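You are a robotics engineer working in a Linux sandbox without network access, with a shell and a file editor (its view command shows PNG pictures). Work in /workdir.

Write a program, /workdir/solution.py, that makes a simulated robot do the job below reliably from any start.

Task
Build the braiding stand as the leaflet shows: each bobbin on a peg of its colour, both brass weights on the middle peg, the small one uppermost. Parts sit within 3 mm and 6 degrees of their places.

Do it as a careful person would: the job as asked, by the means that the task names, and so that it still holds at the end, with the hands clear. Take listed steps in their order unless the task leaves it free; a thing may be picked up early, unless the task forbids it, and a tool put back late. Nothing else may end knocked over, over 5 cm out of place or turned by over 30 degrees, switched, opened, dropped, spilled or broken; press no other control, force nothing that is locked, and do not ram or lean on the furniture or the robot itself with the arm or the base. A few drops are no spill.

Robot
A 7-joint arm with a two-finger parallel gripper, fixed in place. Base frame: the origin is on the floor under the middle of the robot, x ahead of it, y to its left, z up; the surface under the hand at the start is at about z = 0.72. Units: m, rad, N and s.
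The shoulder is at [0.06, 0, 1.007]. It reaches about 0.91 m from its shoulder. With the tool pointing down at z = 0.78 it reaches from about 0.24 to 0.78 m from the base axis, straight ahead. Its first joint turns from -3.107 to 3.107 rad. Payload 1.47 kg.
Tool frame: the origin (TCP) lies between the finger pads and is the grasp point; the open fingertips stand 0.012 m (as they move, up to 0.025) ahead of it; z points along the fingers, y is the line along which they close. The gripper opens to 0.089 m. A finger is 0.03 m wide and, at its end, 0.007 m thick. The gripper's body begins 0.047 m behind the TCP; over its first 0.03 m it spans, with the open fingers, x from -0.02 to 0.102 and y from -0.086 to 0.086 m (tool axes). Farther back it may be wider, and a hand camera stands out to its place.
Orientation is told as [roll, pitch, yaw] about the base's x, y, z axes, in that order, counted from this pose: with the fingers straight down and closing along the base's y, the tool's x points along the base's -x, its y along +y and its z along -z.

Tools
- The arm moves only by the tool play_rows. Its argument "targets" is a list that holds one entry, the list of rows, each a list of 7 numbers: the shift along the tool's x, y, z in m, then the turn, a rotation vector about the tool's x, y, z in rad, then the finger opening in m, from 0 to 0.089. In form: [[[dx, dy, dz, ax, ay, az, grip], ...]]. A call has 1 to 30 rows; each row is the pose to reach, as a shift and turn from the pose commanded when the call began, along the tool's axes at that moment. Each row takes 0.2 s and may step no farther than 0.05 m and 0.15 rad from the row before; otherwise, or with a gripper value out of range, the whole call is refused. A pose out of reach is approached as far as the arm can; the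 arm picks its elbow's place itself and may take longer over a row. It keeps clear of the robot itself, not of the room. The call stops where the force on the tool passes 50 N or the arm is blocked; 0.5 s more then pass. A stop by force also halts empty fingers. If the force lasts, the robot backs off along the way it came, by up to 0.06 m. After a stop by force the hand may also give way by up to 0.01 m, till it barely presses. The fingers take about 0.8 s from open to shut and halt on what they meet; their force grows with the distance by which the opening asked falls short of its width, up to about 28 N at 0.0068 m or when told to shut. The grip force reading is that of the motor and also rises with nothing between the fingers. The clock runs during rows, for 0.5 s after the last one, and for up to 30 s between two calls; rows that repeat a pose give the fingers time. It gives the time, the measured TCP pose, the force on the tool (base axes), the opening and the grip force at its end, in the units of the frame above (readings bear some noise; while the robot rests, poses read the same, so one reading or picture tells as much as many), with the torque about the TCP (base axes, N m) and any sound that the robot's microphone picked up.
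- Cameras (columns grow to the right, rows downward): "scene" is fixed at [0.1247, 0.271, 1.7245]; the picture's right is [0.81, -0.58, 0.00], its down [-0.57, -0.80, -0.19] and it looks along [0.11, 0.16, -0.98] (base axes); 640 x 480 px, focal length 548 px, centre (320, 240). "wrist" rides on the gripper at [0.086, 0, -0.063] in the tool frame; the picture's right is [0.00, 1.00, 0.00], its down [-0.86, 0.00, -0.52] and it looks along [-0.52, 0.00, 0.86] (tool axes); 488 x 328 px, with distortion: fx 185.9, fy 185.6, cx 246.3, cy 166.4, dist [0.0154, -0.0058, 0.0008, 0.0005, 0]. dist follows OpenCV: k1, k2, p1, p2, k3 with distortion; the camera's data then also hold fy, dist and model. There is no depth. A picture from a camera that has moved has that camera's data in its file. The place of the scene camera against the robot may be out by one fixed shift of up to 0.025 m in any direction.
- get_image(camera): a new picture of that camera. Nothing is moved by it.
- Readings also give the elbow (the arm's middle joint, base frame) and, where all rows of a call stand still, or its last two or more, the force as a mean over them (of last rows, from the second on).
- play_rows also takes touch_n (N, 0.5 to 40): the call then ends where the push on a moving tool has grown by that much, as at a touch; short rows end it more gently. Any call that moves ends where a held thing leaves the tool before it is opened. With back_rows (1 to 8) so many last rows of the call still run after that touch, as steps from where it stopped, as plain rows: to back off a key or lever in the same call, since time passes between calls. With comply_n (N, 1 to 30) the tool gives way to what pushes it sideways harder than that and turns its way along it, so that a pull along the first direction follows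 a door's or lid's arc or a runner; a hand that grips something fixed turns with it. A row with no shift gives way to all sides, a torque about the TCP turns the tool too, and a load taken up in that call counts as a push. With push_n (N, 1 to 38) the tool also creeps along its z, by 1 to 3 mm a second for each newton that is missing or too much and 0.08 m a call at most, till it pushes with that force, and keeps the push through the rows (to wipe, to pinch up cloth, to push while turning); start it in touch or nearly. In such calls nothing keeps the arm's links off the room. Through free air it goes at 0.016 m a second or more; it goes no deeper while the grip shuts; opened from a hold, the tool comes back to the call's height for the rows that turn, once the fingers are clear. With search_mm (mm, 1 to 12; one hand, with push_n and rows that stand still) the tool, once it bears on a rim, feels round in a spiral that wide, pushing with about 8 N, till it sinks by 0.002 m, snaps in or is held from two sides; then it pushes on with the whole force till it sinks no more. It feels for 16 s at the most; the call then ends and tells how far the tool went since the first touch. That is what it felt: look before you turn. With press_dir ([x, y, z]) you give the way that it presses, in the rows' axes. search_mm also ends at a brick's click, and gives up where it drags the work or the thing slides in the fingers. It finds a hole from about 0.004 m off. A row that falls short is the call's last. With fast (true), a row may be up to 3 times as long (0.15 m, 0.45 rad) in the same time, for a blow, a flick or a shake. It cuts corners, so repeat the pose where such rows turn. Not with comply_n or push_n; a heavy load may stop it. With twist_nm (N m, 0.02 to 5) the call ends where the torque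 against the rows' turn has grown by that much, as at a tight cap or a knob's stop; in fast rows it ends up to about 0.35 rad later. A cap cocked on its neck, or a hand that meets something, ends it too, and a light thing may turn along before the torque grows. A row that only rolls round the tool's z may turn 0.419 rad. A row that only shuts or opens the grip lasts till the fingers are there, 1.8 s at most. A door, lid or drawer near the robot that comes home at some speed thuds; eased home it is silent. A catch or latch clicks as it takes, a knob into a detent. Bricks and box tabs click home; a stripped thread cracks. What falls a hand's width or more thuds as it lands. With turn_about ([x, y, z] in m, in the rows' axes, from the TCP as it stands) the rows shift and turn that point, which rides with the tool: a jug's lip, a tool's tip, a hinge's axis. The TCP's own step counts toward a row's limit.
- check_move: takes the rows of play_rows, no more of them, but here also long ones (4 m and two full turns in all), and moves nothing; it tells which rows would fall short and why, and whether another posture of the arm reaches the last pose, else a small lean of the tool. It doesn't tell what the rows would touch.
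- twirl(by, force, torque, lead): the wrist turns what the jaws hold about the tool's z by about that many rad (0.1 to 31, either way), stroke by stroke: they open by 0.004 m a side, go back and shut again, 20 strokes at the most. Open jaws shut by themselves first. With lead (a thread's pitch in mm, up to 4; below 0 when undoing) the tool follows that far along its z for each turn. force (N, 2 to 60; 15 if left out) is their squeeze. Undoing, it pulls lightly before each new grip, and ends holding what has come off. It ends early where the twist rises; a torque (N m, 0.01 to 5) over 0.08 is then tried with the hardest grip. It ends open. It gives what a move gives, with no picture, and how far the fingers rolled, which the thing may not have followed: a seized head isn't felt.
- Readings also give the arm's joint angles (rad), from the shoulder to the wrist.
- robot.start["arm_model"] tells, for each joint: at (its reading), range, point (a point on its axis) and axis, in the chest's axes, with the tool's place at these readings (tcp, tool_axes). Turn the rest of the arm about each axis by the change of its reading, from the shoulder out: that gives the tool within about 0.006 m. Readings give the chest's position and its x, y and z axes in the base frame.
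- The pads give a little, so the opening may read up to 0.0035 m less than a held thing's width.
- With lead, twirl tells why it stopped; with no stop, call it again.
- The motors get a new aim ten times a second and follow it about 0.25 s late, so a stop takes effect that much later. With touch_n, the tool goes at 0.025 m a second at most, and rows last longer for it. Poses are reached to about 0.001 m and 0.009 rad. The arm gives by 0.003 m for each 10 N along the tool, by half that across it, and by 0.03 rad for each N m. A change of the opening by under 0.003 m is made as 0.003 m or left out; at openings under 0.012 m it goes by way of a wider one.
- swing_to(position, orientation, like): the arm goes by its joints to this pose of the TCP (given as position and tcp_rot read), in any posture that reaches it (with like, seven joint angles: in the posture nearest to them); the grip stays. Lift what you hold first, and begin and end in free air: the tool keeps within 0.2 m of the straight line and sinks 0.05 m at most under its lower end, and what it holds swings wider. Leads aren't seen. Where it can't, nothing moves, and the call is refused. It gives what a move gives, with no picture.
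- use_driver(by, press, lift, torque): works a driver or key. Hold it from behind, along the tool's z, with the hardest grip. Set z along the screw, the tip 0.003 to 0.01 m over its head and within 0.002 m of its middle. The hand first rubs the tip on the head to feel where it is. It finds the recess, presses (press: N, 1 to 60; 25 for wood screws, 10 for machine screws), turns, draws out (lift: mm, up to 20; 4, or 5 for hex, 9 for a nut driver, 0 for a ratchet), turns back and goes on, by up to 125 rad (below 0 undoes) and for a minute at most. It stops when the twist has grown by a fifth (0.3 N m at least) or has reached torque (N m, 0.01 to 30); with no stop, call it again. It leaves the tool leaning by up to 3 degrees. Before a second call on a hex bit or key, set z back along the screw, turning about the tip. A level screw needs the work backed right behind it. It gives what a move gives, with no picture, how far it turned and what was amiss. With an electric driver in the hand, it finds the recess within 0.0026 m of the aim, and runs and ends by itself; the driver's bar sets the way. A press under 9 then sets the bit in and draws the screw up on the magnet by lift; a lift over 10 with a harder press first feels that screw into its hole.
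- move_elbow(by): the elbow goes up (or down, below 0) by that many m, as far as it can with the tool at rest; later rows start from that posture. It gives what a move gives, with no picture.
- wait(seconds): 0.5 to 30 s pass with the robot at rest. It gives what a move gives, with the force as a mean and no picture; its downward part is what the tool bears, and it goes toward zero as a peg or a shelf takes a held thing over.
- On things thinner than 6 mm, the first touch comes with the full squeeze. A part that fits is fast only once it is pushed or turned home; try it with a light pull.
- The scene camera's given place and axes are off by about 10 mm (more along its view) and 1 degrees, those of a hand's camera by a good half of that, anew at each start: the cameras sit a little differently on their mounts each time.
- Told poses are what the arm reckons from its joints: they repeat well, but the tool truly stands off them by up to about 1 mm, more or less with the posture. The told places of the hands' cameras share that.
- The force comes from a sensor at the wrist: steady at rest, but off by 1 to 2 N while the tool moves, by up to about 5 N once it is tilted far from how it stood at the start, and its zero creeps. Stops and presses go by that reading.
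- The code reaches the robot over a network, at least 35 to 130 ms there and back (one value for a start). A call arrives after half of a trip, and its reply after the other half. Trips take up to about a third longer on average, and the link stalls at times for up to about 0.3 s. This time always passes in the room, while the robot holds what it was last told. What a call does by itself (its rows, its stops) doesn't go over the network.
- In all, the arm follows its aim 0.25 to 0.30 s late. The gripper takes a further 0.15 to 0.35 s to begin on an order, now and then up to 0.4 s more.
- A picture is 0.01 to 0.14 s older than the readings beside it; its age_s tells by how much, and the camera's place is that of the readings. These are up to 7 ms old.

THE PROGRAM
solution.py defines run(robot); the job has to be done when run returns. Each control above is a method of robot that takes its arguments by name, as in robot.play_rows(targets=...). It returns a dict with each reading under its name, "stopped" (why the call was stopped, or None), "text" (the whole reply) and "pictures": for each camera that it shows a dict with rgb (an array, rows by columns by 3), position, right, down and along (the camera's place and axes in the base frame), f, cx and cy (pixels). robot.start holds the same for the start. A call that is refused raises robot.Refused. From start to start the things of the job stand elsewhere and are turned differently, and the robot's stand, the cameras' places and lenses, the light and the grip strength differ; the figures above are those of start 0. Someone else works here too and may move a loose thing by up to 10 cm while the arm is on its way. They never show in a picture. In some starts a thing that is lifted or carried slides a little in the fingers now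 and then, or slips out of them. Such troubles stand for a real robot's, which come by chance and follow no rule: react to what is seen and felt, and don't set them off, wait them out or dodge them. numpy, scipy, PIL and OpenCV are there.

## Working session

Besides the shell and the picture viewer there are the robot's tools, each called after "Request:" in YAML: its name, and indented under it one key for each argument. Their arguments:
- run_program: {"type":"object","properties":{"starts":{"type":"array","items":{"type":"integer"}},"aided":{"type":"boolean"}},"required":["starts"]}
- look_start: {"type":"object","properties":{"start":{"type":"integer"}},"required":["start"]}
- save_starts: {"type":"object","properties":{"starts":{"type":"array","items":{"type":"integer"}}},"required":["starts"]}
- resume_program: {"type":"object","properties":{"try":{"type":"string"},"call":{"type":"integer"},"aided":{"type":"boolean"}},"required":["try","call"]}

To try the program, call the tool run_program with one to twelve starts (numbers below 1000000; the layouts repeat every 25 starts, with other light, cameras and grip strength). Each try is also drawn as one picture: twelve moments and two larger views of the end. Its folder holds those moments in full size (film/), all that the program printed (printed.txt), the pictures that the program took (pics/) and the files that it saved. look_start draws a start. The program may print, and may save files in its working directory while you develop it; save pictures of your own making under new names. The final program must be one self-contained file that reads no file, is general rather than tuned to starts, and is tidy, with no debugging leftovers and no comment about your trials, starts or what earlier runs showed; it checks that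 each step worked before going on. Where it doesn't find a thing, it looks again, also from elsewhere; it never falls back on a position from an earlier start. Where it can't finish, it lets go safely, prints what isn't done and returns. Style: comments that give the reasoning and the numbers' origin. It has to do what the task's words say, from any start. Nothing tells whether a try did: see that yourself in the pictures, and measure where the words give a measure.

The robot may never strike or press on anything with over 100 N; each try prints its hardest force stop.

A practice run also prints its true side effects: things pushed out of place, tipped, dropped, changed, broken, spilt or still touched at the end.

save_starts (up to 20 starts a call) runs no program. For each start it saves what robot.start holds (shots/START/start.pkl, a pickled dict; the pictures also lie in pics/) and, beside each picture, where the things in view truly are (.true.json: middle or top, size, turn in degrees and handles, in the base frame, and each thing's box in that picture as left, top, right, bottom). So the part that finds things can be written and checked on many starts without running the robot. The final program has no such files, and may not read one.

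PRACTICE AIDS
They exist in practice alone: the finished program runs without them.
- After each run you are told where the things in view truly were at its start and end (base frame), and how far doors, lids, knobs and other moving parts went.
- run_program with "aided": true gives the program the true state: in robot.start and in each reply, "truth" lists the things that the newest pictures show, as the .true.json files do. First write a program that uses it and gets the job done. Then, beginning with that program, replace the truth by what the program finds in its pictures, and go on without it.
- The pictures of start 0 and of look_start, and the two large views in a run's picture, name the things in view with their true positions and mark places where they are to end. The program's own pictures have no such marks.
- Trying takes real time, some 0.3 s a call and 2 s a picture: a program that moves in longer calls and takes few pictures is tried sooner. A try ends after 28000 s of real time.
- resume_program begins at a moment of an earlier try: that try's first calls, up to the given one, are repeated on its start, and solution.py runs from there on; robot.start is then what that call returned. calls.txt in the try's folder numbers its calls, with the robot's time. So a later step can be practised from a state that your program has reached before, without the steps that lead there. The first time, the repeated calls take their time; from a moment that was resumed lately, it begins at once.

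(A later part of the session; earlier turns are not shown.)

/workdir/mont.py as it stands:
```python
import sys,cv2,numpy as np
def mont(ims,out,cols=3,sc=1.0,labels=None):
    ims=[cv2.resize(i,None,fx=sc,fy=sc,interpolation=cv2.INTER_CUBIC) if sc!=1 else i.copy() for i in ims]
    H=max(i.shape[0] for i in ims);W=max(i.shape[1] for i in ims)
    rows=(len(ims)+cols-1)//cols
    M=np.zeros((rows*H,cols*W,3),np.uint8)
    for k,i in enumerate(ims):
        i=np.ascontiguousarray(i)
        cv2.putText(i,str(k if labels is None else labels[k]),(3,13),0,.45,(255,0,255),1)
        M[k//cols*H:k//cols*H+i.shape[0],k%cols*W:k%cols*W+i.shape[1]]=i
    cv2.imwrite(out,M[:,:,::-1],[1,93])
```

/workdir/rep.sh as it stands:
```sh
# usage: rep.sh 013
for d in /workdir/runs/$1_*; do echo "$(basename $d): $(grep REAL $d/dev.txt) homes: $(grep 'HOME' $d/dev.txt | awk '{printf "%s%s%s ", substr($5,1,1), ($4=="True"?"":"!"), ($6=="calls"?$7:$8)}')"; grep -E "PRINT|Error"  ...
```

```bash
cd /workdir && cat src/z_dev.py
```

```text
# ---- dev logging tail
import pickle as _pk, traceback as _tb, sys as _sys
_LOG=[]; _TXT=[]; _S={}
def _say(*a): _TXT.append('%6.1f '%_S.get('t',0)+' '.join(str(x) for x in a))
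def _mm(v): return np.round(np.asarray(v)*1e3,1).tolist()
class _Proxy:
    def __init__(s,r): s._r=r; s.start=r.start; s.Refused=r.Refused; s.n=0
    def __getattr__(s,n):
        f=getattr(s._r,n)
        def g(**k):
            d=f(**k); s.n+=1; _S['t']=d.get('time',_S.get('t',0))
            who='<'.join(x.name for x in reversed(_tb.extract_stack()[-6:-1]) if not x.name.startswith('_') and x.name not in('play','g','go','run','build','<listcomp>'))
            if n=='get_image':
                j=_S['job']; _S['truth']=d.get('truth')
                _LOG.append(dict(tag=who,pic=d['pictures']['wrist'],p=j.arm.tool.p,R=j.arm.tool.R,w=j.arm.width,truth=d.get('truth'),mount=j.mount.copy(),call=s.n,
                  held=j.held and (j.held.shape.name,j.held.pose.p,j.held.pose.R),base=j.scene.base and (j.scene.base.pose.p,j.scene.base.pose.R),filled=[p.filled for p in j.scene.places],loose=[(t.shape.name,t.pose.p,t.pose.R) for t in j.scene.loose]))
                _say('#%d PIC %d'%(s.n,len(_LOG)-1),who)
                if j.held and d.get('truth'):
                    nm={'large weight':'large','small weight':'small','leg':' leg'}.get(j.held.shape.name,j.held.shape.name); c=j.in_hand().out(UP*j.held.shape.height/2)
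                    ts=[t for t in d['truth'] if nm in t['name']]
                    if ts: t=min(ts,key=lambda t:np.linalg.norm(t['centre']-c)); _say('     true held - believed',_mm(t['centre']-c),'tilt',t['tilt'],t['name'])
            elif 'position' in d:
                _say('#%d'%s.n,n if n!='play_rows' else len(k['targets'][0]),who,_mm(d['position']),'F',np.round(d.get('mean force',d['wrist_force']),1).tolist(),'w',round(d['gripper_width']*1e3,1),('q '+str(np.round(d['joint angles'],1).tolist())) if 'travel' in who or n!='play_rows' else 'q6 %.2f'%d['joint angles'][5],*[str(v)[:80] for kk,v in d.items() if kk.startswith('out of')],('STOP '+d['stopped'][:70]) if d['stopped'] else '',[v for kk,v in d.items() if 'sound' in kk] or '')
            return d
        return g
_fit=fit
def fit(thing,views,*a,**k):
    p=thing.pose; r=_fit(thing,views,*a,**k); who=_sys._getframe(1).f_code.co_name
    if len(views)==1 or thing.shape is BASE: _say('     fit',thing.shape.name,who,round(r,2),'moved',_mm(thing.pose.p-p.p),'turn',_mm(turn_between(p.R,thing.pose.R)))
    return r
_ts=Scene.take_stock
def _take(s,*a,**k):
    r=_ts(s,*a,**k); _say('STOCK',[(t.shape.name[:3]+'L'*int(t.lies()),*np.round(t.middle(),3).tolist()[:2+int(t.lies())]) for t in s.loose]); return r
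Scene.take_stock=_take
_pick=Job.pick
def _pk2(s,part,*a): _say('==== PICK',part.shape.name,_mm(part.pose.p),'r',round(s.arm.radius(part.pose.p),2)); return _pick(s,part,*a)
Job.pick=_pk2
_ch=Job.cheapest
_ph=Job.press_home
def _ph2(s,seat,*a):
    _say('  == PRESS seat',_mm(seat.p),'tilt',round(np.pi-s.arm.tool.lean(),2),'twist',round(wrap(heading_of(s.arm.tool.R)-s.arm.azimuth(s.arm.tool.p)),2)); n=s.robot.n
    r=_ph(s,seat,*a); _say('  == HOME',r,s.held.shape.name,'calls',s.robot.n-n,'off',_mm(s.in_hand().p-seat.p)); return r
Job.press_home=_ph2
_mh=Job.measure_held
def _mh2(s,*a):
    h=s.held.pose; r=_mh(s,*a); d=h.inverse()@s.held.pose; _say('     held change',_mm(d.out(s.held.pivot)-s.held.pivot),_mm(Rotation.from_matrix(d.R).as_rotvec())); return r
Job.measure_held=_mh2
import time as _time
_T0=_time.time()
_init=Job.__init__
def _init2(s,r): _init(s,r); _S['job']=s
Job.__init__=_init2
_print=print
def print(*a): _say('PRINT',*a); _print(str(a[0])[:110])
_run=run
def run(robot):
    try: _run(_Proxy(robot))
    except Exception: _say(_tb.format_exc()); _print(_tb.format_exc()[-600:])
    finally:
        _say('REAL',round(_time.time()-_T0),'CPU',round(_time.process_time()))
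        open('dev.txt','w').write('\n'.join(_TXT)+'\n'); _pk.dump(_LOG,open('log.pkl','wb'))
```

Request:
run_program:
  starts: [9,10,11,14,15,19,20,21]
  aided: true

```text
start 9: the program ran to its end; ended at 913 s after 481 calls; force stops 0; side effects: none; picture: runs/016_start9/film.png
truly, at the start (base frame, m): braiding stand base middle [0.447, -0.029, 0.747], turned -92.0 degrees; large counterweight middle [0.395, -0.191, 0.726], turned -21.0 degrees; small counterweight middle [0.364, -0.282, 0.726], turned -88.0 degrees; red braiding bobbin middle [0.523, -0.305, 0.738], turned -131.0 degrees; red braiding bobbin middle [0.336, -0.208, 0.738], turned -177.0 degrees; yellow braiding bobbin middle [0.595, -0.143, 0.738], turned 147.0 degrees; yellow braiding bobbin middle [0.389, -0.357, 0.738], turned 110.0 degrees; blue braiding bobbin middle [0.63, -0.217, 0.738], turned -90.0 degrees; blue braiding bobbin middle [0.615, -0.379, 0.738], turned 144.0 degrees; green braiding bobbin middle [0.473, -0.196, 0.738], turned 64.0 degrees; green braiding bobbin middle [0.736, -0.266, 0.738], turned -121.0 degrees; braiding stand leg middle [0.545, 0.245, 0.821], turned -94.0 degrees; braiding stand leg middle [0.605, 0.241, 0.821], turned -94.0 degrees; braiding stand leg middle [0.54, 0.177, 0.821], turned -94.0 degrees; braiding stand leg middle [0.6, 0.173, 0.821], turned -94.0 degrees; braiding stand top middle [0.37, 0.224, 0.743], turned 66.0 degrees
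truly, at the end (base frame, m): braiding stand base middle [0.448, -0.029, 0.747], turned -92.0 degrees; large counterweight middle [0.447, -0.03, 0.75], turned -98.0 degrees; small counterweight middle [0.448, -0.029, 0.763], turned 53.0 degrees; red braiding bobbin middle [0.371, 0.003, 0.762], turned -73.0 degrees; red braiding bobbin middle [0.369, -0.057, 0.762], turned 83.0 degrees; yellow braiding bobbin middle [0.416, -0.106, 0.762], turned 112.0 degrees; yellow braiding bobbin middle [0.475, -0.108, 0.762], turned -149.0 degrees; blue braiding bobbin middle [0.524, -0.062, 0.762], turned -122.0 degrees; blue braiding bobbin middle [0.526, -0.002, 0.762], turned 45.0 degrees; green braiding bobbin middle [0.48, 0.047, 0.762], turned 103.0 degrees; green braiding bobbin middle [0.42, 0.049, 0.762], turned -75.0 degrees; braiding stand leg middle [0.407, 0.014, 0.819], turned -136.0 degrees; braiding stand leg middle [0.491, 0.012, 0.819], turned -115.0 degrees; braiding stand leg middle [0.404, -0.07, 0.819], turned -116.0 degrees; braiding stand leg middle [0.488, -0.072, 0.819], turned -126.0 degrees; braiding stand top middle [0.447, -0.03, 0.903], turned 88.0 degrees
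Looking again: no free place suits this bobbin
Looking again: stopped in row 7: the held thing left the tool
Looking again: stopped in row 17: the held thing left the tool
Looking again: the bobbin is not where it was
Looking again: no free place suits this bobbin
Looking again: no free place suits this bobbin
Looking again: no free place suits this bobbin
The stand is built.

start 10: the program ran to its end; ended at 705 s after 310 calls; force stops 0; side effects: none; picture: runs/016_start10/film.png
truly, at the start (base frame, m): braiding stand base middle [0.435, 0.415, 0.747], turned 50.0 degrees; large counterweight middle [0.239, 0.327, 0.726], turned 116.0 degrees; small counterweight middle [0.415, 0.218, 0.726], turned 155.0 degrees; red braiding bobbin middle [0.625, 0.341, 0.738], turned 155.0 degrees; red braiding bobbin middle [0.52, 0.243, 0.738], turned 160.0 degrees; yellow braiding bobbin middle [0.59, 0.289, 0.738], turned 75.0 degrees; yellow braiding bobbin middle [0.619, 0.188, 0.738], turned 84.0 degrees; blue braiding bobbin middle [0.682, 0.287, 0.738], turned 176.0 degrees; blue braiding bobbin middle [0.748, 0.31, 0.738], turned 6.0 degrees; green braiding bobbin middle [0.539, 0.136, 0.738], turned 50.0 degrees; green braiding bobbin middle [0.507, 0.074, 0.738], turned 50.0 degrees; braiding stand leg middle [0.293, 0.63, 0.821], turned -48.0 degrees; braiding stand leg middle [0.338, 0.67, 0.821], turned -48.0 degrees; braiding stand leg middle [0.339, 0.58, 0.821], turned -48.0 degrees; braiding stand leg middle [0.383, 0.62, 0.821], turned -48.0 degrees; braiding stand top middle [0.154, 0.513, 0.738], turned -51.0 degrees
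truly, at the end (base frame, m): braiding stand base middle [0.435, 0.415, 0.747], turned 50.0 degrees; large counterweight middle [0.435, 0.415, 0.75], turned 125.0 degrees; small counterweight middle [0.435, 0.415, 0.763], turned 95.0 degrees; red braiding bobbin middle [0.475, 0.341, 0.762], turned 125.0 degrees; red braiding bobbin middle [0.513, 0.388, 0.762], turned -131.0 degrees; yellow braiding bobbin middle [0.463, 0.494, 0.762], turned 105.0 degrees; yellow braiding bobbin middle [0.508, 0.455, 0.762], turned -153.0 degrees; blue braiding bobbin middle [0.395, 0.488, 0.762], turned -135.0 degrees; blue braiding bobbin middle [0.356, 0.443, 0.762], turned 75.0 degrees; green braiding bobbin middle [0.5, 0.114, 0.737], turned 123.0 degrees; green braiding bobbin middle [0.502, 0.068, 0.738], turned 51.0 degrees; braiding stand leg middle [0.293, 0.63, 0.821], turned -48.0 degrees; braiding stand leg middle [0.338, 0.67, 0.821], turned -48.0 degrees; braiding stand leg middle [0.339, 0.58, 0.821], turned -48.0 degrees; braiding stand leg middle [0.383, 0.62, 0.821], turned -48.0 degrees; braiding stand top middle [0.154, 0.513, 0.738], turned -51.0 degrees
Looking again: the large weight doesn't sit in its place
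Looking again: stopped in row 1: the held thing left the tool
Looking again: the fingers met something beside the bobbin
Looking again: the fingers met something beside the bobbin
Looking again: the fingers met something beside the bobbin
Looking again: the fingers met something beside the bobbin
Looking again: the fingers met something beside the bobbin
Not fitted: 2 x bobbin, 4 x leg, 1 x top

start 11: the program ran to its end; ended at 479 s after 233 calls; force stops 0; side effects: none; picture: runs/016_start11/film.png
truly, at the start (base frame, m): braiding stand base middle [0.463, 0.36, 0.747], turned -129.0 degrees; large counterweight middle [0.673, 0.249, 0.726], turned 85.0 degrees; small counterweight middle [0.348, 0.232, 0.726], turned -130.0 degrees; red braiding bobbin middle [0.704, 0.322, 0.738], turned -30.0 degrees; red braiding bobbin middle [0.615, 0.031, 0.738], turned 63.0 degrees; yellow braiding bobbin middle [0.477, 0.01, 0.738], turned 165.0 degrees; yellow braiding bobbin middle [0.769, 0.183, 0.738], turned 4.0 degrees; blue braiding bobbin middle [0.453, 0.096, 0.738], turned 84.0 degrees; blue braiding bobbin middle [0.492, 0.164, 0.738], turned 23.0 degrees; green braiding bobbin middle [0.559, 0.238, 0.738], turned -112.0 degrees; green braiding bobbin middle [0.696, 0.109, 0.738], turned 40.0 degrees; braiding stand leg middle [0.297, 0.62, 0.821], turned -53.0 degrees; braiding stand leg middle [0.345, 0.655, 0.821], turned -53.0 degrees; braiding stand leg middle [0.338, 0.565, 0.821], turned -53.0 degrees; braiding stand leg middle [0.386, 0.601, 0.821], turned -53.0 degrees; braiding stand top middle [0.233, 0.468, 0.743], turned 48.0 degrees
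truly, at the end (base frame, m): braiding stand base middle [0.463, 0.36, 0.747], turned -129.0 degrees; large counterweight middle [0.464, 0.36, 0.75], turned 86.0 degrees; small counterweight middle [0.464, 0.36, 0.763], turned -36.0 degrees; red braiding bobbin middle [0.385, 0.387, 0.762], turned 30.0 degrees; red braiding bobbin middle [0.422, 0.433, 0.762], turned 107.0 degrees; yellow braiding bobbin middle [0.477, 0.01, 0.738], turned 165.0 degrees; yellow braiding bobbin middle [0.39, 0.319, 0.762], turned -5.0 degrees; blue braiding bobbin middle [0.453, 0.096, 0.738], turned 84.0 degrees; blue braiding bobbin middle [0.492, 0.164, 0.738], turned 23.0 degrees; green braiding bobbin middle [0.559, 0.238, 0.738], turned -112.0 degrees; green braiding bobbin middle [0.49, 0.44, 0.762], turned 71.0 degrees; braiding stand leg middle [0.297, 0.62, 0.821], turned -53.0 degrees; braiding stand leg middle [0.345, 0.655, 0.821], turned -53.0 degrees; braiding stand leg middle [0.338, 0.565, 0.821], turned -53.0 degrees; braiding stand leg middle [0.386, 0.601, 0.821], turned -53.0 degrees; braiding stand top middle [0.233, 0.468, 0.743], turned 48.0 degrees
Looking again: no free place suits this bobbin
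Looking again: no free place suits this bobbin
Looking again: no free place suits this bobbin
Looking again: no free place suits this bobbin
Looking again: no free place suits this bobbin
Looking again: no free place suits this bobbin
Not fitted: 4 x bobbin, 4 x leg, 1 x top

start 14: the program ran to its end; ended at 871 s after 410 calls; force stops 0; side effects: none; picture: runs/016_start14/film.png
truly, at the start (base frame, m): braiding stand base middle [0.367, 0.368, 0.747], turned -49.0 degrees; large counterweight middle [0.192, 0.286, 0.726], turned 111.0 degrees; small counterweight middle [0.455, 0.23, 0.726], turned 85.0 degrees; red braiding bobbin middle [0.434, 0.146, 0.738], turned 171.0 degrees; red braiding bobbin middle [0.327, 0.178, 0.738], turned -148.0 degrees; yellow braiding bobbin middle [0.643, 0.118, 0.738], turned -92.0 degrees; yellow braiding bobbin middle [0.492, 0.474, 0.738], turned 83.0 degrees; blue braiding bobbin middle [0.595, 0.344, 0.738], turned -136.0 degrees; blue braiding bobbin middle [0.53, 0.241, 0.738], turned 11.0 degrees; green braiding bobbin middle [0.549, 0.048, 0.738], turned 116.0 degrees; green braiding bobbin middle [0.511, -0.025, 0.738], turned -1.0 degrees; braiding stand leg middle [0.261, 0.575, 0.821], turned -48.0 degrees; braiding stand leg middle [0.305, 0.616, 0.821], turned -48.0 degrees; braiding stand leg middle [0.307, 0.525, 0.821], turned -48.0 degrees; braiding stand leg middle [0.351, 0.565, 0.821], turned -48.0 degrees; braiding stand top middle [0.148, 0.511, 0.743], turned -136.0 degrees
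truly, at the end (base frame, m): braiding stand base middle [0.367, 0.367, 0.747], turned -49.0 degrees; red braiding bobbin middle [0.288, 0.339, 0.762], turned -59.0 degrees; red braiding bobbin middle [0.327, 0.293, 0.762], turned 83.0 degrees; yellow braiding bobbin middle [0.441, 0.328, 0.762], turned -74.0 degrees; yellow braiding bobbin middle [0.396, 0.288, 0.762], turned 54.0 degrees; blue braiding bobbin middle [0.406, 0.441, 0.762], turned -166.0 degrees; blue braiding bobbin middle [0.445, 0.396, 0.762], turned 118.0 degrees; green braiding bobbin middle [0.338, 0.445, 0.762], turned 87.0 degrees; braiding stand leg middle [0.308, 0.371, 0.819], turned -77.0 degrees; braiding stand leg middle [0.371, 0.426, 0.819], turned -78.0 degrees; braiding stand leg middle [0.363, 0.308, 0.819], turned -67.0 degrees; braiding stand leg middle [0.426, 0.363, 0.819], turned -61.0 degrees; braiding stand top middle [0.367, 0.367, 0.903], turned 131.0 degrees; leg block middle [0.306, 0.57, 0.733], turned -48.0 degrees; rest block middle [0.161, 0.479, 0.727], turned -46.0 degrees; leaflet middle [0.606, 0.591, 0.853], turned -44.0 degrees
Looking again: stopped in row 4: the held thing left the tool
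Looking again: no bobbin is in sight
Looking again: no bobbin is in sight
The stand is built.

start 15: the program ran to its end; ended at 518 s after 301 calls; force stops 0; side effects: none; picture: runs/016_start15/film.png
truly, at the start (base frame, m): braiding stand base middle [0.445, 0.117, 0.747], turned -93.0 degrees; large counterweight middle [0.471, 0.344, 0.726], turned -55.0 degrees; small counterweight middle [0.274, 0.156, 0.726], turned -6.0 degrees; red braiding bobbin middle [0.54, -0.123, 0.738], turned -50.0 degrees; red braiding bobbin middle [0.291, -0.139, 0.738], turned 168.0 degrees; yellow braiding bobbin middle [0.366, -0.045, 0.738], turned 120.0 degrees; yellow braiding bobbin middle [0.295, -0.026, 0.738], turned -20.0 degrees; blue braiding bobbin middle [0.61, -0.08, 0.738], turned 105.0 degrees; blue braiding bobbin middle [0.446, -0.149, 0.738], turned -113.0 degrees; green braiding bobbin middle [0.357, -0.155, 0.738], turned 12.0 degrees; green braiding bobbin middle [0.443, -0.058, 0.738], turned 108.0 degrees; braiding stand leg middle [0.557, 0.341, 0.821], turned -88.0 degrees; braiding stand leg middle [0.617, 0.343, 0.821], turned -88.0 degrees; braiding stand leg middle [0.559, 0.273, 0.821], turned -88.0 degrees; braiding stand leg middle [0.619, 0.275, 0.821], turned -88.0 degrees; braiding stand top middle [0.323, 0.388, 0.742], turned -136.0 degrees
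truly, at the end (base frame, m): braiding stand base middle [0.445, 0.117, 0.747], turned -93.0 degrees; red braiding bobbin middle [0.368, 0.152, 0.762], turned -104.0 degrees; red braiding bobbin middle [0.365, 0.092, 0.762], turned -6.0 degrees; yellow braiding bobbin middle [0.47, 0.038, 0.762], turned -144.0 degrees; yellow braiding bobbin middle [0.41, 0.042, 0.762], turned 47.0 degrees; blue braiding bobbin middle [0.524, 0.142, 0.762], turned 132.0 degrees; blue braiding bobbin middle [0.521, 0.083, 0.762], turned -80.0 degrees; green braiding bobbin middle [0.479, 0.194, 0.762], turned -30.0 degrees; braiding stand leg middle [0.406, 0.162, 0.819], turned -72.0 degrees; braiding stand leg middle [0.489, 0.157, 0.819], turned -122.0 degrees; braiding stand leg middle [0.4, 0.078, 0.819], turned -94.0 degrees; braiding stand leg middle [0.484, 0.073, 0.819], turned -112.0 degrees; braiding stand top middle [0.445, 0.117, 0.903], turned 176.0 degrees; leg block middle [0.588, 0.308, 0.733], turned -88.0 degrees; rest block middle [0.332, 0.335, 0.727], turned -104.0 degrees; leaflet middle [0.777, 0.054, 0.853], turned -85.0 degrees
Looking again: the large weight doesn't sit in its place
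The stand is built.

start 19: the program ran to its end; ended at 513 s after 308 calls; force stops 0; side effects: none; picture: runs/016_start19/film.png
truly, at the start (base frame, m): braiding stand base middle [0.48, -0.025, 0.747], turned -90.0 degrees; large counterweight middle [0.31, -0.144, 0.726], turned 164.0 degrees; small counterweight middle [0.405, 0.118, 0.726], turned 161.0 degrees; red braiding bobbin middle [0.309, -0.417, 0.738], turned -110.0 degrees; red braiding bobbin middle [0.388, -0.331, 0.738], turned -53.0 degrees; yellow braiding bobbin middle [0.425, -0.183, 0.738], turned 112.0 degrees; yellow braiding bobbin middle [0.621, -0.331, 0.738], turned -83.0 degrees; blue braiding bobbin middle [0.287, 0.005, 0.738], turned 114.0 degrees; blue braiding bobbin middle [0.484, -0.209, 0.738], turned 8.0 degrees; green braiding bobbin middle [0.599, -0.172, 0.738], turned 67.0 degrees; green braiding bobbin middle [0.459, -0.268, 0.738], turned -7.0 degrees; braiding stand leg middle [0.562, 0.226, 0.821], turned -105.0 degrees; braiding stand leg middle [0.62, 0.211, 0.821], turned -105.0 degrees; braiding stand leg middle [0.545, 0.161, 0.821], turned -105.0 degrees; braiding stand leg middle [0.603, 0.145, 0.821], turned -105.0 degrees; braiding stand top middle [0.364, 0.269, 0.743], turned 176.0 degrees
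truly, at the end (base frame, m): braiding stand base middle [0.48, -0.025, 0.747], turned -90.0 degrees; red braiding bobbin middle [0.402, 0.005, 0.762], turned 50.0 degrees; red braiding bobbin middle [0.402, -0.055, 0.762], turned -43.0 degrees; yellow braiding bobbin middle [0.51, -0.103, 0.762], turned -168.0 degrees; yellow braiding bobbin middle [0.45, -0.103, 0.762], turned -123.0 degrees; blue braiding bobbin middle [0.558, -0.055, 0.762], turned 74.0 degrees; blue braiding bobbin middle [0.558, 0.005, 0.762], turned -33.0 degrees; green braiding bobbin middle [0.51, 0.053, 0.762], turned 54.0 degrees; braiding stand leg middle [0.438, 0.017, 0.819], turned -125.0 degrees; braiding stand leg middle [0.522, 0.017, 0.819], turned -125.0 degrees; braiding stand leg middle [0.438, -0.067, 0.819], turned -135.0 degrees; braiding stand leg middle [0.522, -0.067, 0.819], turned -125.0 degrees; braiding stand top middle [0.48, -0.024, 0.903], turned 90.0 degrees; leg block middle [0.583, 0.186, 0.733], turned -105.0 degrees; leaflet middle [0.776, -0.007, 0.853], turned -86.0 degrees; rest block middle [0.375, 0.22, 0.727], turned -100.0 degrees
Looking again: the large weight doesn't sit in its place
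The stand is built.

start 20: the program ran to its end; ended at 569 s after 324 calls; force stops 0; side effects: none; picture: runs/016_start20/film.png
truly, at the start (base frame, m): braiding stand base middle [0.448, 0.038, 0.747], turned -91.0 degrees; large counterweight middle [0.467, 0.234, 0.726], turned 113.0 degrees; small counterweight middle [0.284, -0.076, 0.726], turned 55.0 degrees; red braiding bobbin middle [0.411, -0.167, 0.738], turned -23.0 degrees; red braiding bobbin middle [0.284, -0.015, 0.738], turned 71.0 degrees; yellow braiding bobbin middle [0.299, -0.179, 0.738], turned 131.0 degrees; yellow braiding bobbin middle [0.295, 0.054, 0.738], turned 120.0 degrees; blue braiding bobbin middle [0.511, -0.297, 0.738], turned -145.0 degrees; blue braiding bobbin middle [0.39, -0.272, 0.738], turned 173.0 degrees; green braiding bobbin middle [0.598, -0.165, 0.738], turned 79.0 degrees; green braiding bobbin middle [0.607, -0.042, 0.738], turned -46.0 degrees; braiding stand leg middle [0.54, 0.261, 0.821], turned -78.0 degrees; braiding stand leg middle [0.599, 0.273, 0.821], turned -78.0 degrees; braiding stand leg middle [0.554, 0.195, 0.821], turned -78.0 degrees; braiding stand leg middle [0.613, 0.207, 0.821], turned -78.0 degrees; braiding stand top middle [0.294, 0.291, 0.74], turned -72.0 degrees
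truly, at the end (base frame, m): braiding stand base middle [0.448, 0.038, 0.747], turned -91.0 degrees; red braiding bobbin middle [0.371, 0.07, 0.762], turned 116.0 degrees; red braiding bobbin middle [0.37, 0.01, 0.762], turned -99.0 degrees; yellow braiding bobbin middle [0.477, -0.04, 0.762], turned 150.0 degrees; yellow braiding bobbin middle [0.417, -0.04, 0.762], turned -141.0 degrees; blue braiding bobbin middle [0.527, 0.067, 0.762], turned -106.0 degrees; blue braiding bobbin middle [0.526, 0.007, 0.762], turned -128.0 degrees; green braiding bobbin middle [0.42, 0.117, 0.762], turned -162.0 degrees; braiding stand leg middle [0.407, 0.081, 0.819], turned -109.0 degrees; braiding stand leg middle [0.491, 0.079, 0.819], turned -110.0 degrees; braiding stand leg middle [0.406, -0.003, 0.819], turned -89.0 degrees; braiding stand leg middle [0.49, -0.005, 0.819], turned -119.0 degrees; braiding stand top middle [0.449, 0.038, 0.903], turned 179.0 degrees; leaflet middle [0.773, -0.089, 0.853], turned -91.0 degrees; leg block middle [0.576, 0.234, 0.733], turned -78.0 degrees; rest block middle [0.356, 0.253, 0.727], turned -59.0 degrees
Looking again: the small weight doesn't sit in its place
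The stand is built.

start 21: the program ran to its end; ended at 451 s after 197 calls; force stops 0; side effects: none; picture: runs/016_start21/film.png
truly, at the start (base frame, m): braiding stand base middle [0.338, 0.465, 0.747], turned 59.0 degrees; large counterweight middle [0.12, 0.396, 0.726], turned -96.0 degrees; small counterweight middle [0.391, 0.286, 0.726], turned -22.0 degrees; red braiding bobbin middle [0.453, 0.267, 0.738], turned 34.0 degrees; red braiding bobbin middle [0.426, 0.209, 0.738], turned 143.0 degrees; yellow braiding bobbin middle [0.54, 0.235, 0.738], turned 102.0 degrees; yellow braiding bobbin middle [0.636, 0.396, 0.738], turned 18.0 degrees; blue braiding bobbin middle [0.477, 0.375, 0.738], turned 21.0 degrees; blue braiding bobbin middle [0.559, 0.348, 0.738], turned 116.0 degrees; green braiding bobbin middle [0.492, 0.097, 0.738], turned -172.0 degrees; green braiding bobbin middle [0.615, 0.318, 0.738], turned -87.0 degrees; braiding stand leg middle [0.219, 0.717, 0.821], turned -58.0 degrees; braiding stand leg middle [0.27, 0.749, 0.821], turned -58.0 degrees; braiding stand leg middle [0.256, 0.66, 0.821], turned -58.0 degrees; braiding stand leg middle [0.306, 0.692, 0.821], turned -58.0 degrees; braiding stand top middle [0.088, 0.614, 0.74], turned 151.0 degrees
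truly, at the end (base frame, m): braiding stand base middle [0.338, 0.465, 0.747], turned 59.0 degrees; large counterweight middle [0.337, 0.465, 0.75], turned -98.0 degrees; small counterweight middle [0.338, 0.465, 0.763], turned 135.0 degrees; red braiding bobbin middle [0.453, 0.267, 0.738], turned 34.0 degrees; red braiding bobbin middle [0.426, 0.209, 0.738], turned 143.0 degrees; yellow braiding bobbin middle [0.54, 0.235, 0.738], turned 102.0 degrees; yellow braiding bobbin middle [0.352, 0.547, 0.762], turned 17.0 degrees; blue braiding bobbin middle [0.477, 0.375, 0.738], turned 21.0 degrees; blue braiding bobbin middle [0.559, 0.348, 0.738], turned 116.0 degrees; green braiding bobbin middle [0.492, 0.097, 0.738], turned -172.0 degrees; green braiding bobbin middle [0.271, 0.414, 0.762], turned -57.0 degrees; braiding stand leg middle [0.219, 0.717, 0.821], turned -58.0 degrees; braiding stand leg middle [0.27, 0.749, 0.821], turned -58.0 degrees; braiding stand leg middle [0.256, 0.66, 0.821], turned -58.0 degrees; braiding stand leg middle [0.306, 0.692, 0.821], turned -58.0 degrees; braiding stand top middle [0.088, 0.614, 0.74], turned 151.0 degrees
Looking again: the bobbin doesn't sit in its place
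Looking again: no free place suits this bobbin
Looking again: no free place suits this bobbin
Looking again: no free place suits this bobbin
Looking again: no free place suits this bobbin
Looking again: no free place suits this bobbin
Not fitted: 7 x bobbin, 4 x leg, 1 x top
```

```bash
cd /workdir; sh rep.sh 016; cat show.py surv.py dev.py
```

```text
016_start10:  705.3 REAL 934 CPU 168 homes: l3 s3 b1 b1 b1 b1 b1 b2 
  86.9 PRINT Looking again: the large weight doesn't sit in its place
 336.1 PRINT Looking again: stopped in row 1: the held thing left the tool
 408.7 PRINT Looking again: the fingers met something beside the bobbin
 482.2 PRINT Looking again: the fingers met something beside the bobbin
 554.5 PRINT Looking again: the fingers met something beside the bobbin
 627.0 PRINT Looking again: the fingers met something beside the bobbin
 700.1 PRINT Looking again: the fingers met something beside the bobbin
 705.3 PRINT Not fitted: 2 x bobbin, 4 x leg, 1 x top
016_start11:  478.6 REAL 700 CPU 68 homes: l4 s1 b4 b2 b1 b6 
 233.1 PRINT Looking again: no free place suits this bobbin
 273.3 PRINT Looking again: no free place suits this bobbin
 320.9 PRINT Looking again: no free place suits this bobbin
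 369.4 PRINT Looking again: no free place suits this bobbin
 417.5 PRINT Looking again: no free place suits this bobbin
 466.1 PRINT Looking again: no free place suits this bobbin
 478.6 PRINT Not fitted: 4 x bobbin, 4 x leg, 1 x top
016_start14:  871.3 REAL 1292 CPU 210 homes: l13 s1 b1 b1 b1 b5 b1 b6 b1 b3 l2 l2 l1 l2 t2 
 186.1 PRINT Looking again: stopped in row 4: the held thing left the tool
 479.7 PRINT Looking again: no bobbin is in sight
 575.3 PRINT Looking again: no bobbin is in sight
 871.3 PRINT The stand is built.
016_start15:  518.3 REAL 816 CPU 41 homes: l4 s1 b2 b1 b1 b1 b1 b1 b1 b4 l2 l2 l2 l2 t2 
  88.7 PRINT Looking again: the large weight doesn't sit in its place
 518.3 PRINT The stand is built.
016_start19:  512.8 REAL 880 CPU 34 homes: l1 s1 b1 b4 b2 b1 b1 b7 b1 b8 l1 l1 l4 l1 t2 
  82.1 PRINT Looking again: the large weight doesn't sit in its place
 512.8 PRINT The stand is built.
016_start20:  569.3 REAL 878 CPU 34 homes: l6 s2 b3 b5 b4 b1 b1 b4 b4 b8 l2 l1 l1 l1 t2 
 127.9 PRINT Looking again: the small weight doesn't sit in its place
 569.3 PRINT The stand is built.
016_start21:  451.2 REAL 707 CPU 100 homes: l1 s6 b4 b2 
 174.3 PRINT Looking again: the bobbin doesn't sit in its place
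 212.7 PRINT Looking again: no free place suits this bobbin
 264.6 PRINT Looking again: no free place suits this bobbin
 317.1 PRINT Looking again: no free place suits this bobbin
 369.4 PRINT Looking again: no free place suits this bobbin
 421.0 PRINT Looking again: no free place suits this bobbin
 451.2 PRINT Not fitted: 7 x bobbin, 4 x leg, 1 x top
016_start9:  912.5 REAL 1231 CPU 99 homes: l1 s3 b4 b1 b1 b2 b6 b2 b1 b9 l2 l1 l2 l2 t3 
 127.4 PRINT Looking again: no free place suits this bobbin
 232.5 PRINT Looking again: stopped in row 7: the held thing left the tool
 318.6 PRINT Looking again: stopped in row 17: the held thing left the tool
 486.6 PRINT Looking again: the bobbin is not where it was
 588.6 PRINT Looking again: no free place suits this bobbin
 626.4 PRINT Looking again: no free place suits this bobbin
 671.5 PRINT Looking again: no free place suits this bobbin
 912.5 PRINT The stand is built.
from dev import *
SH={s.name:s for s in (LARGE,SMALL,BOBBIN,LEG,TOP)}
def loadrun(r):
    import glob
    d=glob.glob(f'/workdir/runs/{r}*')[0]; L=pickle.load(open(d+'/log.pkl','rb')); m=L[-1]['mount']
    return L,[View(l['pic'],Pose(l['p'],l['R']),l['w'],m) for l in L]
def scene_of(l):
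    sc=Scene(); sc.base=Thing(BASE,Pose(*l['base']))
    for p,f in zip(sc.places,l['filled']): p.filled=f
    sc.loose=[Thing(SH[n],Pose(p,R)) for n,p,R in l['loose']]
    return sc
def held_of(l): return Thing(SH[l['held'][0]],Pose(l['p'],l['R'])@Pose(*l['held'][1:]))
if __name__=='__main__':
    L,V=loadrun(sys.argv[1]); idx=[int(a) for a in sys.argv[3:]]; sc=float(sys.argv[2])
    mont([L[i]['pic']['rgb'] for i in idx],'v/a.jpg',3 if sc<1.3 else 2,sc,idx)
from show import *
import glob
def surveys(pat):
    for r in sorted(glob.glob('runs/'+pat)):
        L=pickle.load(open(r+'/log.pkl','rb')); m=L[-1]['mount']; grp=[]
        for i,l in enumerate(L+[dict(tag='')]):
            if 'survey' in l['tag'] and 'find_base' not in l['tag']:
                if len(grp)>=12: yield r[5:],grp,L,m; grp=[]
                grp.append(i)
            elif grp: yield r[5:],grp,L,m; grp=[]
def mkviews(L,idx,m): return [View(L[i]['pic'],Pose(L[i]['p'],L[i]['R']),L[i]['w'],m) for i in idx]
def truth_of(L,idx,name):
    out={}
    for i in idx:
        for t in L[i]['truth'] or []:
            if name in t['name']: out[tuple(t['centre'])]=t
    return list(out.values())
import pickle,time,sys
from mont import mont
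exec(''.join(open(f'/workdir/src/{n}.py').read() for n in ('a_head','b_shapes','c_view','c2_find','d_arm','e_scene','f_job')))
STARTS=(1,2,4,13,18,31,44,45)
def load(s,mount=None):
    L=pickle.load(open(f'/workdir/runs/011_start{s}/log.pkl','rb'))
    mount=np.zeros(6) if mount is None else mount
    V=[View(l['pic'],Pose(l['p'],l['R']),l['w'],mount) for l in L]
    return L,V
def tru(l,name): return [t for t in l['truth'] if name in t['name']]
def draw(v,things,others=(),sc=3,crop=None,edges=None):
    im=v.rgb*(.6+.4*v.clear[...,None]); im=cv2.resize(np.clip(im,0,255).astype(np.uint8),None,fx=sc,fy=sc,interpolation=cv2.INTER_CUBIC)
    allp=[]
    for t in things:
        p,tg=v.outline(t,others)
        if not len(p): continue
        uv=v.project(t.pose.out(p)); allp.append(uv)
        for q in uv: cv2.circle(im,tuple(((q+.5)*sc-.5).round().astype(int)),1,(255,0,255),-1)
        if edges:
            e,n,f=v.edges(t.pose.out(p),tg@t.pose.R.T,edges)
            for q in e[f]: cv2.circle(im,tuple(((q+.5)*sc-.5).round().astype(int)),1,(0,255,255),-1)
    if crop and allp:
        a=np.vstack(allp); c=(a.min(0)+a.max(0))/2*sc; h=crop*sc//2
        im=cv2.getRectSubPix(im,(2*h,2*h),tuple(map(float,c.round()+.5)))
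    return im
```

```bash
cd /workdir && grep -n -B22 -A3 "PRINT" runs/016_start21/dev.txt | cut -c1-220 | head -90
```

```text
152- 163.0      fit bobbin measure_held 0.78 moved [0.9, 0.1, 0.8] turn [0.0, -0.0, -0.0]
153- 163.0      fit bobbin measure_held 0.78 moved [1.0, 0.1, 0.8] turn [10.0, -28.5, -0.1]
154- 163.0      held change [1.1, -0.2, 0.9] [0.0, -0.0, 0.0]
155- 163.0      fit base follow_base 0.98 moved [-0.2, 0.3, -0.0] turn [-0.0, 0.0, 0.1]
156- 164.5 #87 3 reach<line_up<put [267.8, 412.8, 799.0] F [-0.5, -0.4, -0.1] w 32.4 q6 0.40  
157- 164.5 #88 PIC 28 look<measure<line_up<put
158- 164.5      true held - believed [-0.5, 0.1, -0.3] tilt 0 green braiding bobbin
159- 164.5      fit bobbin measure_held 0.73 moved [-0.4, -0.5, 0.2] turn [0.0, -0.0, -0.0]
160- 164.5      fit bobbin measure_held 0.75 moved [0.2, -0.3, 1.4] turn [0.0, -0.0, -0.0]
161- 164.5      fit bobbin measure_held 0.72 moved [-0.0, -0.5, -0.1] turn [-2.4, 3.4, -0.0]
162- 164.5      held change [-0.6, -0.4, 0.2] [0.0, -0.0, 0.0]
163- 164.5      fit base follow_base 0.98 moved [0.0, 0.1, -0.0] turn [-0.0, 0.0, -0.2]
164- 166.0 #89 3 reach<line_up<put [268.9, 413.3, 799.1] F [-0.7, -0.5, 0.5] w 32.4 q6 0.41  
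165- 166.0   == PRESS seat [271.4, 413.4, 744.0] tilt 0.4 twist -0.77
166- 167.2 #90 3 shift<press_home<put [268.0, 412.5, 799.8] F [-0.6, -0.6, 0.4] w 32.4 q6 0.41  
167- 170.9 #91 15 shift<press_home<put [268.1, 412.8, 773.2] F [-0.2, -1.3, 5.0] w 32.4 q6 0.38  
168- 170.9   == HOME True bobbin calls 2 off [0.1, -0.1, 0.8]
169- 172.5 #92 1 set_grip<release<put [268.1, 412.8, 773.2] F [-0.6, -0.8, 1.2] w 44.8 q6 0.38  
170- 174.3 #93 6 shift<release<put [267.1, 412.1, 820.6] F [-0.8, -0.8, 1.0] w 44.8 q6 0.44  
171- 174.3 #94 PIC 29 look<put
172- 174.3      fit base follow_base 0.96 moved [0.1, -0.0, -0.0] turn [-0.0, 0.0, 0.3]
173- 174.3      fit bobbin sits 0.69 moved [-0.2, 0.1, -0.0] turn [0.0, -0.0, -0.0]
174: 174.3 PRINT Looking again: the bobbin doesn't sit in its place
175- 175.7 #95 1 set_grip<release<put_back [267.2, 412.3, 820.6] F [-0.7, -0.9, 0.9] w 56.9 q6 0.44  
176- 177.6 #96 6 shift<release<put_back [266.6, 412.5, 871.3] F [-1.0, -0.7, 1.1] w 56.9 q6 0.53  
177- 182.2 #97 20 travel<view_from<survey [469.9, 189.3, 1029.9] F [-0.7, -1.4, 1.3] w 88.7 q [0.8, -0.5, -0.3, 2.5, -0.3, 0.6, 0.2]  
178- 182.2 #98 PIC 30 look<view_from<survey
179- 185.8 #99 14 travel<view_from<survey [290.0, 386.4, 1029.8] F [-0.5, -1.2, 0.9] w 88.7 q [1.2, -0.5, -0.1, 2.5, -0.1, 0.6, 0.1]  
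180- 185.8 #100 PIC 31 look<view_from<survey
181- 189.1 #101 13 travel<view_from<survey [32.1, 447.7, 1029.0] F [-0.2, -1.0, 0.6] w 88.7 q [1.5, -0.5, 0.1, 2.5, 0.1, 0.5, -0.1]  
182- 189.1 #102 PIC 32 look<view_from<survey
183- 191.9 #103 10 travel<view_from<survey [111.1, 578.1, 1029.8] F [-0.0, -0.7, 0.8] w 88.7 q [1.4, -0.0, 0.1, 2.1, 0.0, 0.5, -0.0]  
184- 191.9 #104 PIC 33 look<view_from<survey
185- 195.3 #105 13 travel<view_from<survey [357.7, 497.1, 1030.5] F [-0.4, -1.4, 0.9] w 88.7 q [1.1, -0.0, -0.1, 2.1, 0.0, 0.5, -0.0]  
186- 195.3 #106 PIC 34 look<view_from<survey
187- 198.6 #107 13 travel<view_from<survey [544.7, 319.3, 1030.2] F [-1.0, -1.2, 0.9] w 88.7 q [0.9, -0.0, -0.3, 2.1, 0.0, 0.5, -0.0]  
188- 198.6 #108 PIC 35 look<view_from<survey
189- 202.6 #109 16 travel<survey [312.3, 481.7, 989.3] F [-0.9, 0.1, 1.0] w 88.7 q [1.2, 0.3, 0.0, 1.6, -0.4, 1.4, 2.0]  
190- 202.6 #110 PIC 36 look<survey
191- 207.6 #111 21 travel<survey [321.9, 439.5, 990.9] F [-0.8, -0.3, 0.8] w 88.7 q [1.0, 0.1, 0.1, 1.8, -0.0, 1.2, 0.0]  
192- 207.6 #112 PIC 37 look<survey
193- 212.7 #113 22 travel<survey [363.6, 450.0, 989.1] F [0.0, 0.0, 0.7] w 88.7 q [0.8, 0.3, 0.0, 1.6, 0.4, 1.4, -1.9]  
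194- 212.7 #114 PIC 38 look<survey
195- 212.7      fit base follow_base 0.86 moved [-0.0, 0.3, 0.0] turn [-0.0, -0.0, 0.1]
196- 212.7 STOCK [('top', 0.088, 0.615), ('leg', 0.256, 0.66), ('leg', 0.306, 0.693), ('leg', 0.219, 0.718), ('leg', 0.27, 0.75), ('bob', 0.425, 0.21), ('bob', 0.492, 0.097), ('bob', 0.271, 0.414), ('bob', 0.453, 0.266),
197: 212.7 PRINT Looking again: no free place suits this bobbin
198- 227.0 #115 1 set_grip<release<put_back [363.7, 450.1, 989.5] F [0.0, 0.1, 0.4] w 88.7 q6 1.35  
199- 228.8 #116 6 shift<release<put_back [363.7, 450.0, 1039.8] F [-0.3, 0.1, 0.2] w 88.7 q6 1.48  
200- 234.3 #117 24 travel<view_from<survey [467.9, 188.6, 1028.9] F [-1.4, -1.0, 1.4] w 88.7 q [0.3, -0.5, 0.1, 2.5, 0.1, 0.6, -0.1]  
201- 234.3 #118 PIC 39 look<view_from<survey
202- 237.6 #119 13 travel<view_from<survey [290.3, 386.6, 1030.4] F [-1.2, -1.0, 1.1] w 88.7 q [0.7, -0.5, 0.3, 2.5, 0.3, 0.6, -0.2]  
203- 237.6 #120 PIC 40 look<view_from<survey
204- 241.0 #121 13 travel<view_from<survey [32.7, 448.7, 1031.0] F [-0.2, -0.8, 0.8] w 88.7 q [1.1, -0.5, 0.5, 2.5, 0.5, 0.6, -0.3]  
205- 241.0 #122 PIC 41 look<view_from<survey
206- 243.8 #123 10 travel<view_from<survey [110.3, 578.3, 1029.7] F [-0.3, -1.1, 0.8] w 88.7 q [0.8, -0.0, 0.7, 2.1, 0.0, 0.5, -0.0]  
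207- 243.8 #124 PIC 42 look<view_from<survey
208- 247.1 #125 13 travel<view_from<survey [357.8, 497.8, 1029.9] F [-0.4, -1.5, 0.9] w 88.7 q [0.6, -0.0, 0.4, 2.1, 0.0, 0.5, -0.0]  
209- 247.1 #126 PIC 43 look<view_from<survey
210- 250.5 #127 13 travel<view_from<survey [543.5, 318.8, 1029.0] F [-0.9, -1.4, 1.2] w 88.7 q [0.4, -0.0, 0.2, 2.1, 0.0, 0.5, -0.0]  
211- 250.5 #128 PIC 44 look<view_from<survey
212- 254.5 #129 16 travel<survey [312.6, 482.1, 990.2] F [-0.9, 0.4, 1.8] w 88.7 q [0.9, 0.4, 0.5, 1.6, -0.6, 1.4, 2.0]  
213- 254.5 #130 PIC 45 look<survey
214- 259.7 #131 22 travel<survey [322.3, 439.2, 990.3] F [-1.1, 0.0, 0.6] w 88.7 q [0.5, 0.1, 0.6, 1.8, -0.1, 1.2, 0.1]  
215- 259.7 #132 PIC 46 look<survey
216- 264.6 #133 21 travel<survey [363.3, 451.3, 989.9] F [0.0, 0.3, 0.4] w 88.7 q [0.3, 0.4, 0.6, 1.6, 0.2, 1.3, -1.8]  
217- 264.6 #134 PIC 47 look<survey
218- 264.6      fit base follow_base 0.87 moved [0.1, -0.1, 0.0] turn [-0.0, -0.0, -0.1]
219- 264.6 STOCK [('top', 0.088, 0.615), ('leg', 0.256, 0.66), ('leg', 0.306, 0.692), ('leg', 0.219, 0.718), ('leg', 0.27, 0.75), ('bob', 0.492, 0.097), ('bob', 0.425, 0.209), ('bob', 0.271, 0.414), ('bob', 0.453, 0.266)
220: 264.6 PRINT Looking again: no free place suits this bobbin
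221- 279.5 #135 1 set_grip<release<put_back [363.2, 451.3, 989.8] F [-0.2, 0.4, 0.0] w 88.7 q6 1.30  
222- 281.3 #136 6 shift<release<put_back [363.2, 450.8, 1039.4] F [0.1, 0.6, 0.0] w 88.7 q6 1.43  
223- 286.8 #137 24 travel<view_from<survey [468.9, 189.4, 1030.7] F [-1.1, -1.1, 1.0] w 88.7 q [-0.2, -0.5, 0.6, 2.5, 0.5, 0.6, -0.4]  
224- 286.8 #138 PIC 48 look<view_from<survey
225- 290.1 #139 13 travel<view_from<survey [290.6, 386.3, 1030.6] F [-0.6, -1.2, 0.9] w 88.7 q [0.2, -0.6, 0.7, 2.5, 0.7, 0.7, -0.5]  
226- 290.1 #140 PIC 49 look<view_from<survey
227- 293.5 #141 13 travel<view_from<survey [32.8, 448.5, 1028.8] F [-0.5, -0.8, 0.8] w 88.7 q [0.8, -0.6, 0.8, 2.5, 0.7, 0.7, -0.5]  
228- 293.5 #142 PIC 50 look<view_from<survey
229- 296.2 #143 10 travel<view_from<survey [110.7, 578.2, 1029.7] F [-0.5, -0.7, 0.4] w 88.7 q [0.2, -0.0, 1.3, 2.1, 0.0, 0.5, -0.0]  
230- 296.2 #144 PIC 51 look<view_from<survey
231- 299.6 #145 13 travel<view_from<survey [357.4, 498.2, 1030.1] F [-0.8, -1.3, 0.6] w 88.7 q [0.0, -0.0, 1.0, 2.1, 0.0, 0.5, -0.0]  
232- 299.6 #146 PIC 52 look<view_from<survey
233- 303.0 #147 13 travel<view_from<survey [544.9, 319.0, 1030.6] F [-1.6, -1.2, 0.9] w 88.7 q [-0.2, -0.0, 0.8, 2.1, 0.0, 0.5, -0.0]  
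234- 303.0 #148 PIC 53 look<view_from<survey
235- 307.0 #149 16 travel<survey [313.1, 482.5, 988.8] F [-1.6, 0.2, 1.0] w 88.7 q [0.6, 0.5, 0.9, 1.6, -0.8, 1.5, 2.1]  
236- 307.0 #150 PIC 54 look<survey
237- 312.1 #151 22 travel<survey [321.8, 439.3, 990.5] F [-1.2, -0.1, 0.3] w 88.7 q [-0.2, 0.5, 1.4, 1.8, -0.5, 1.3, 0.3]  
238- 312.1 #152 PIC 55 look<survey
239- 317.1 #153 21 travel<survey [363.4, 450.4, 989.9] F [-0.4, 0.5, 0.0] w 88.7 q [-0.2, 1.1, 1.6, 1.6, -0.6, 1.5, -1.2]  
240- 317.1 #154 PIC 56 look<survey
241- 317.1      fit base follow_base 0.88 moved [0.1, -0.1, 0.0] turn [-0.0, -0.0, -0.3]
```

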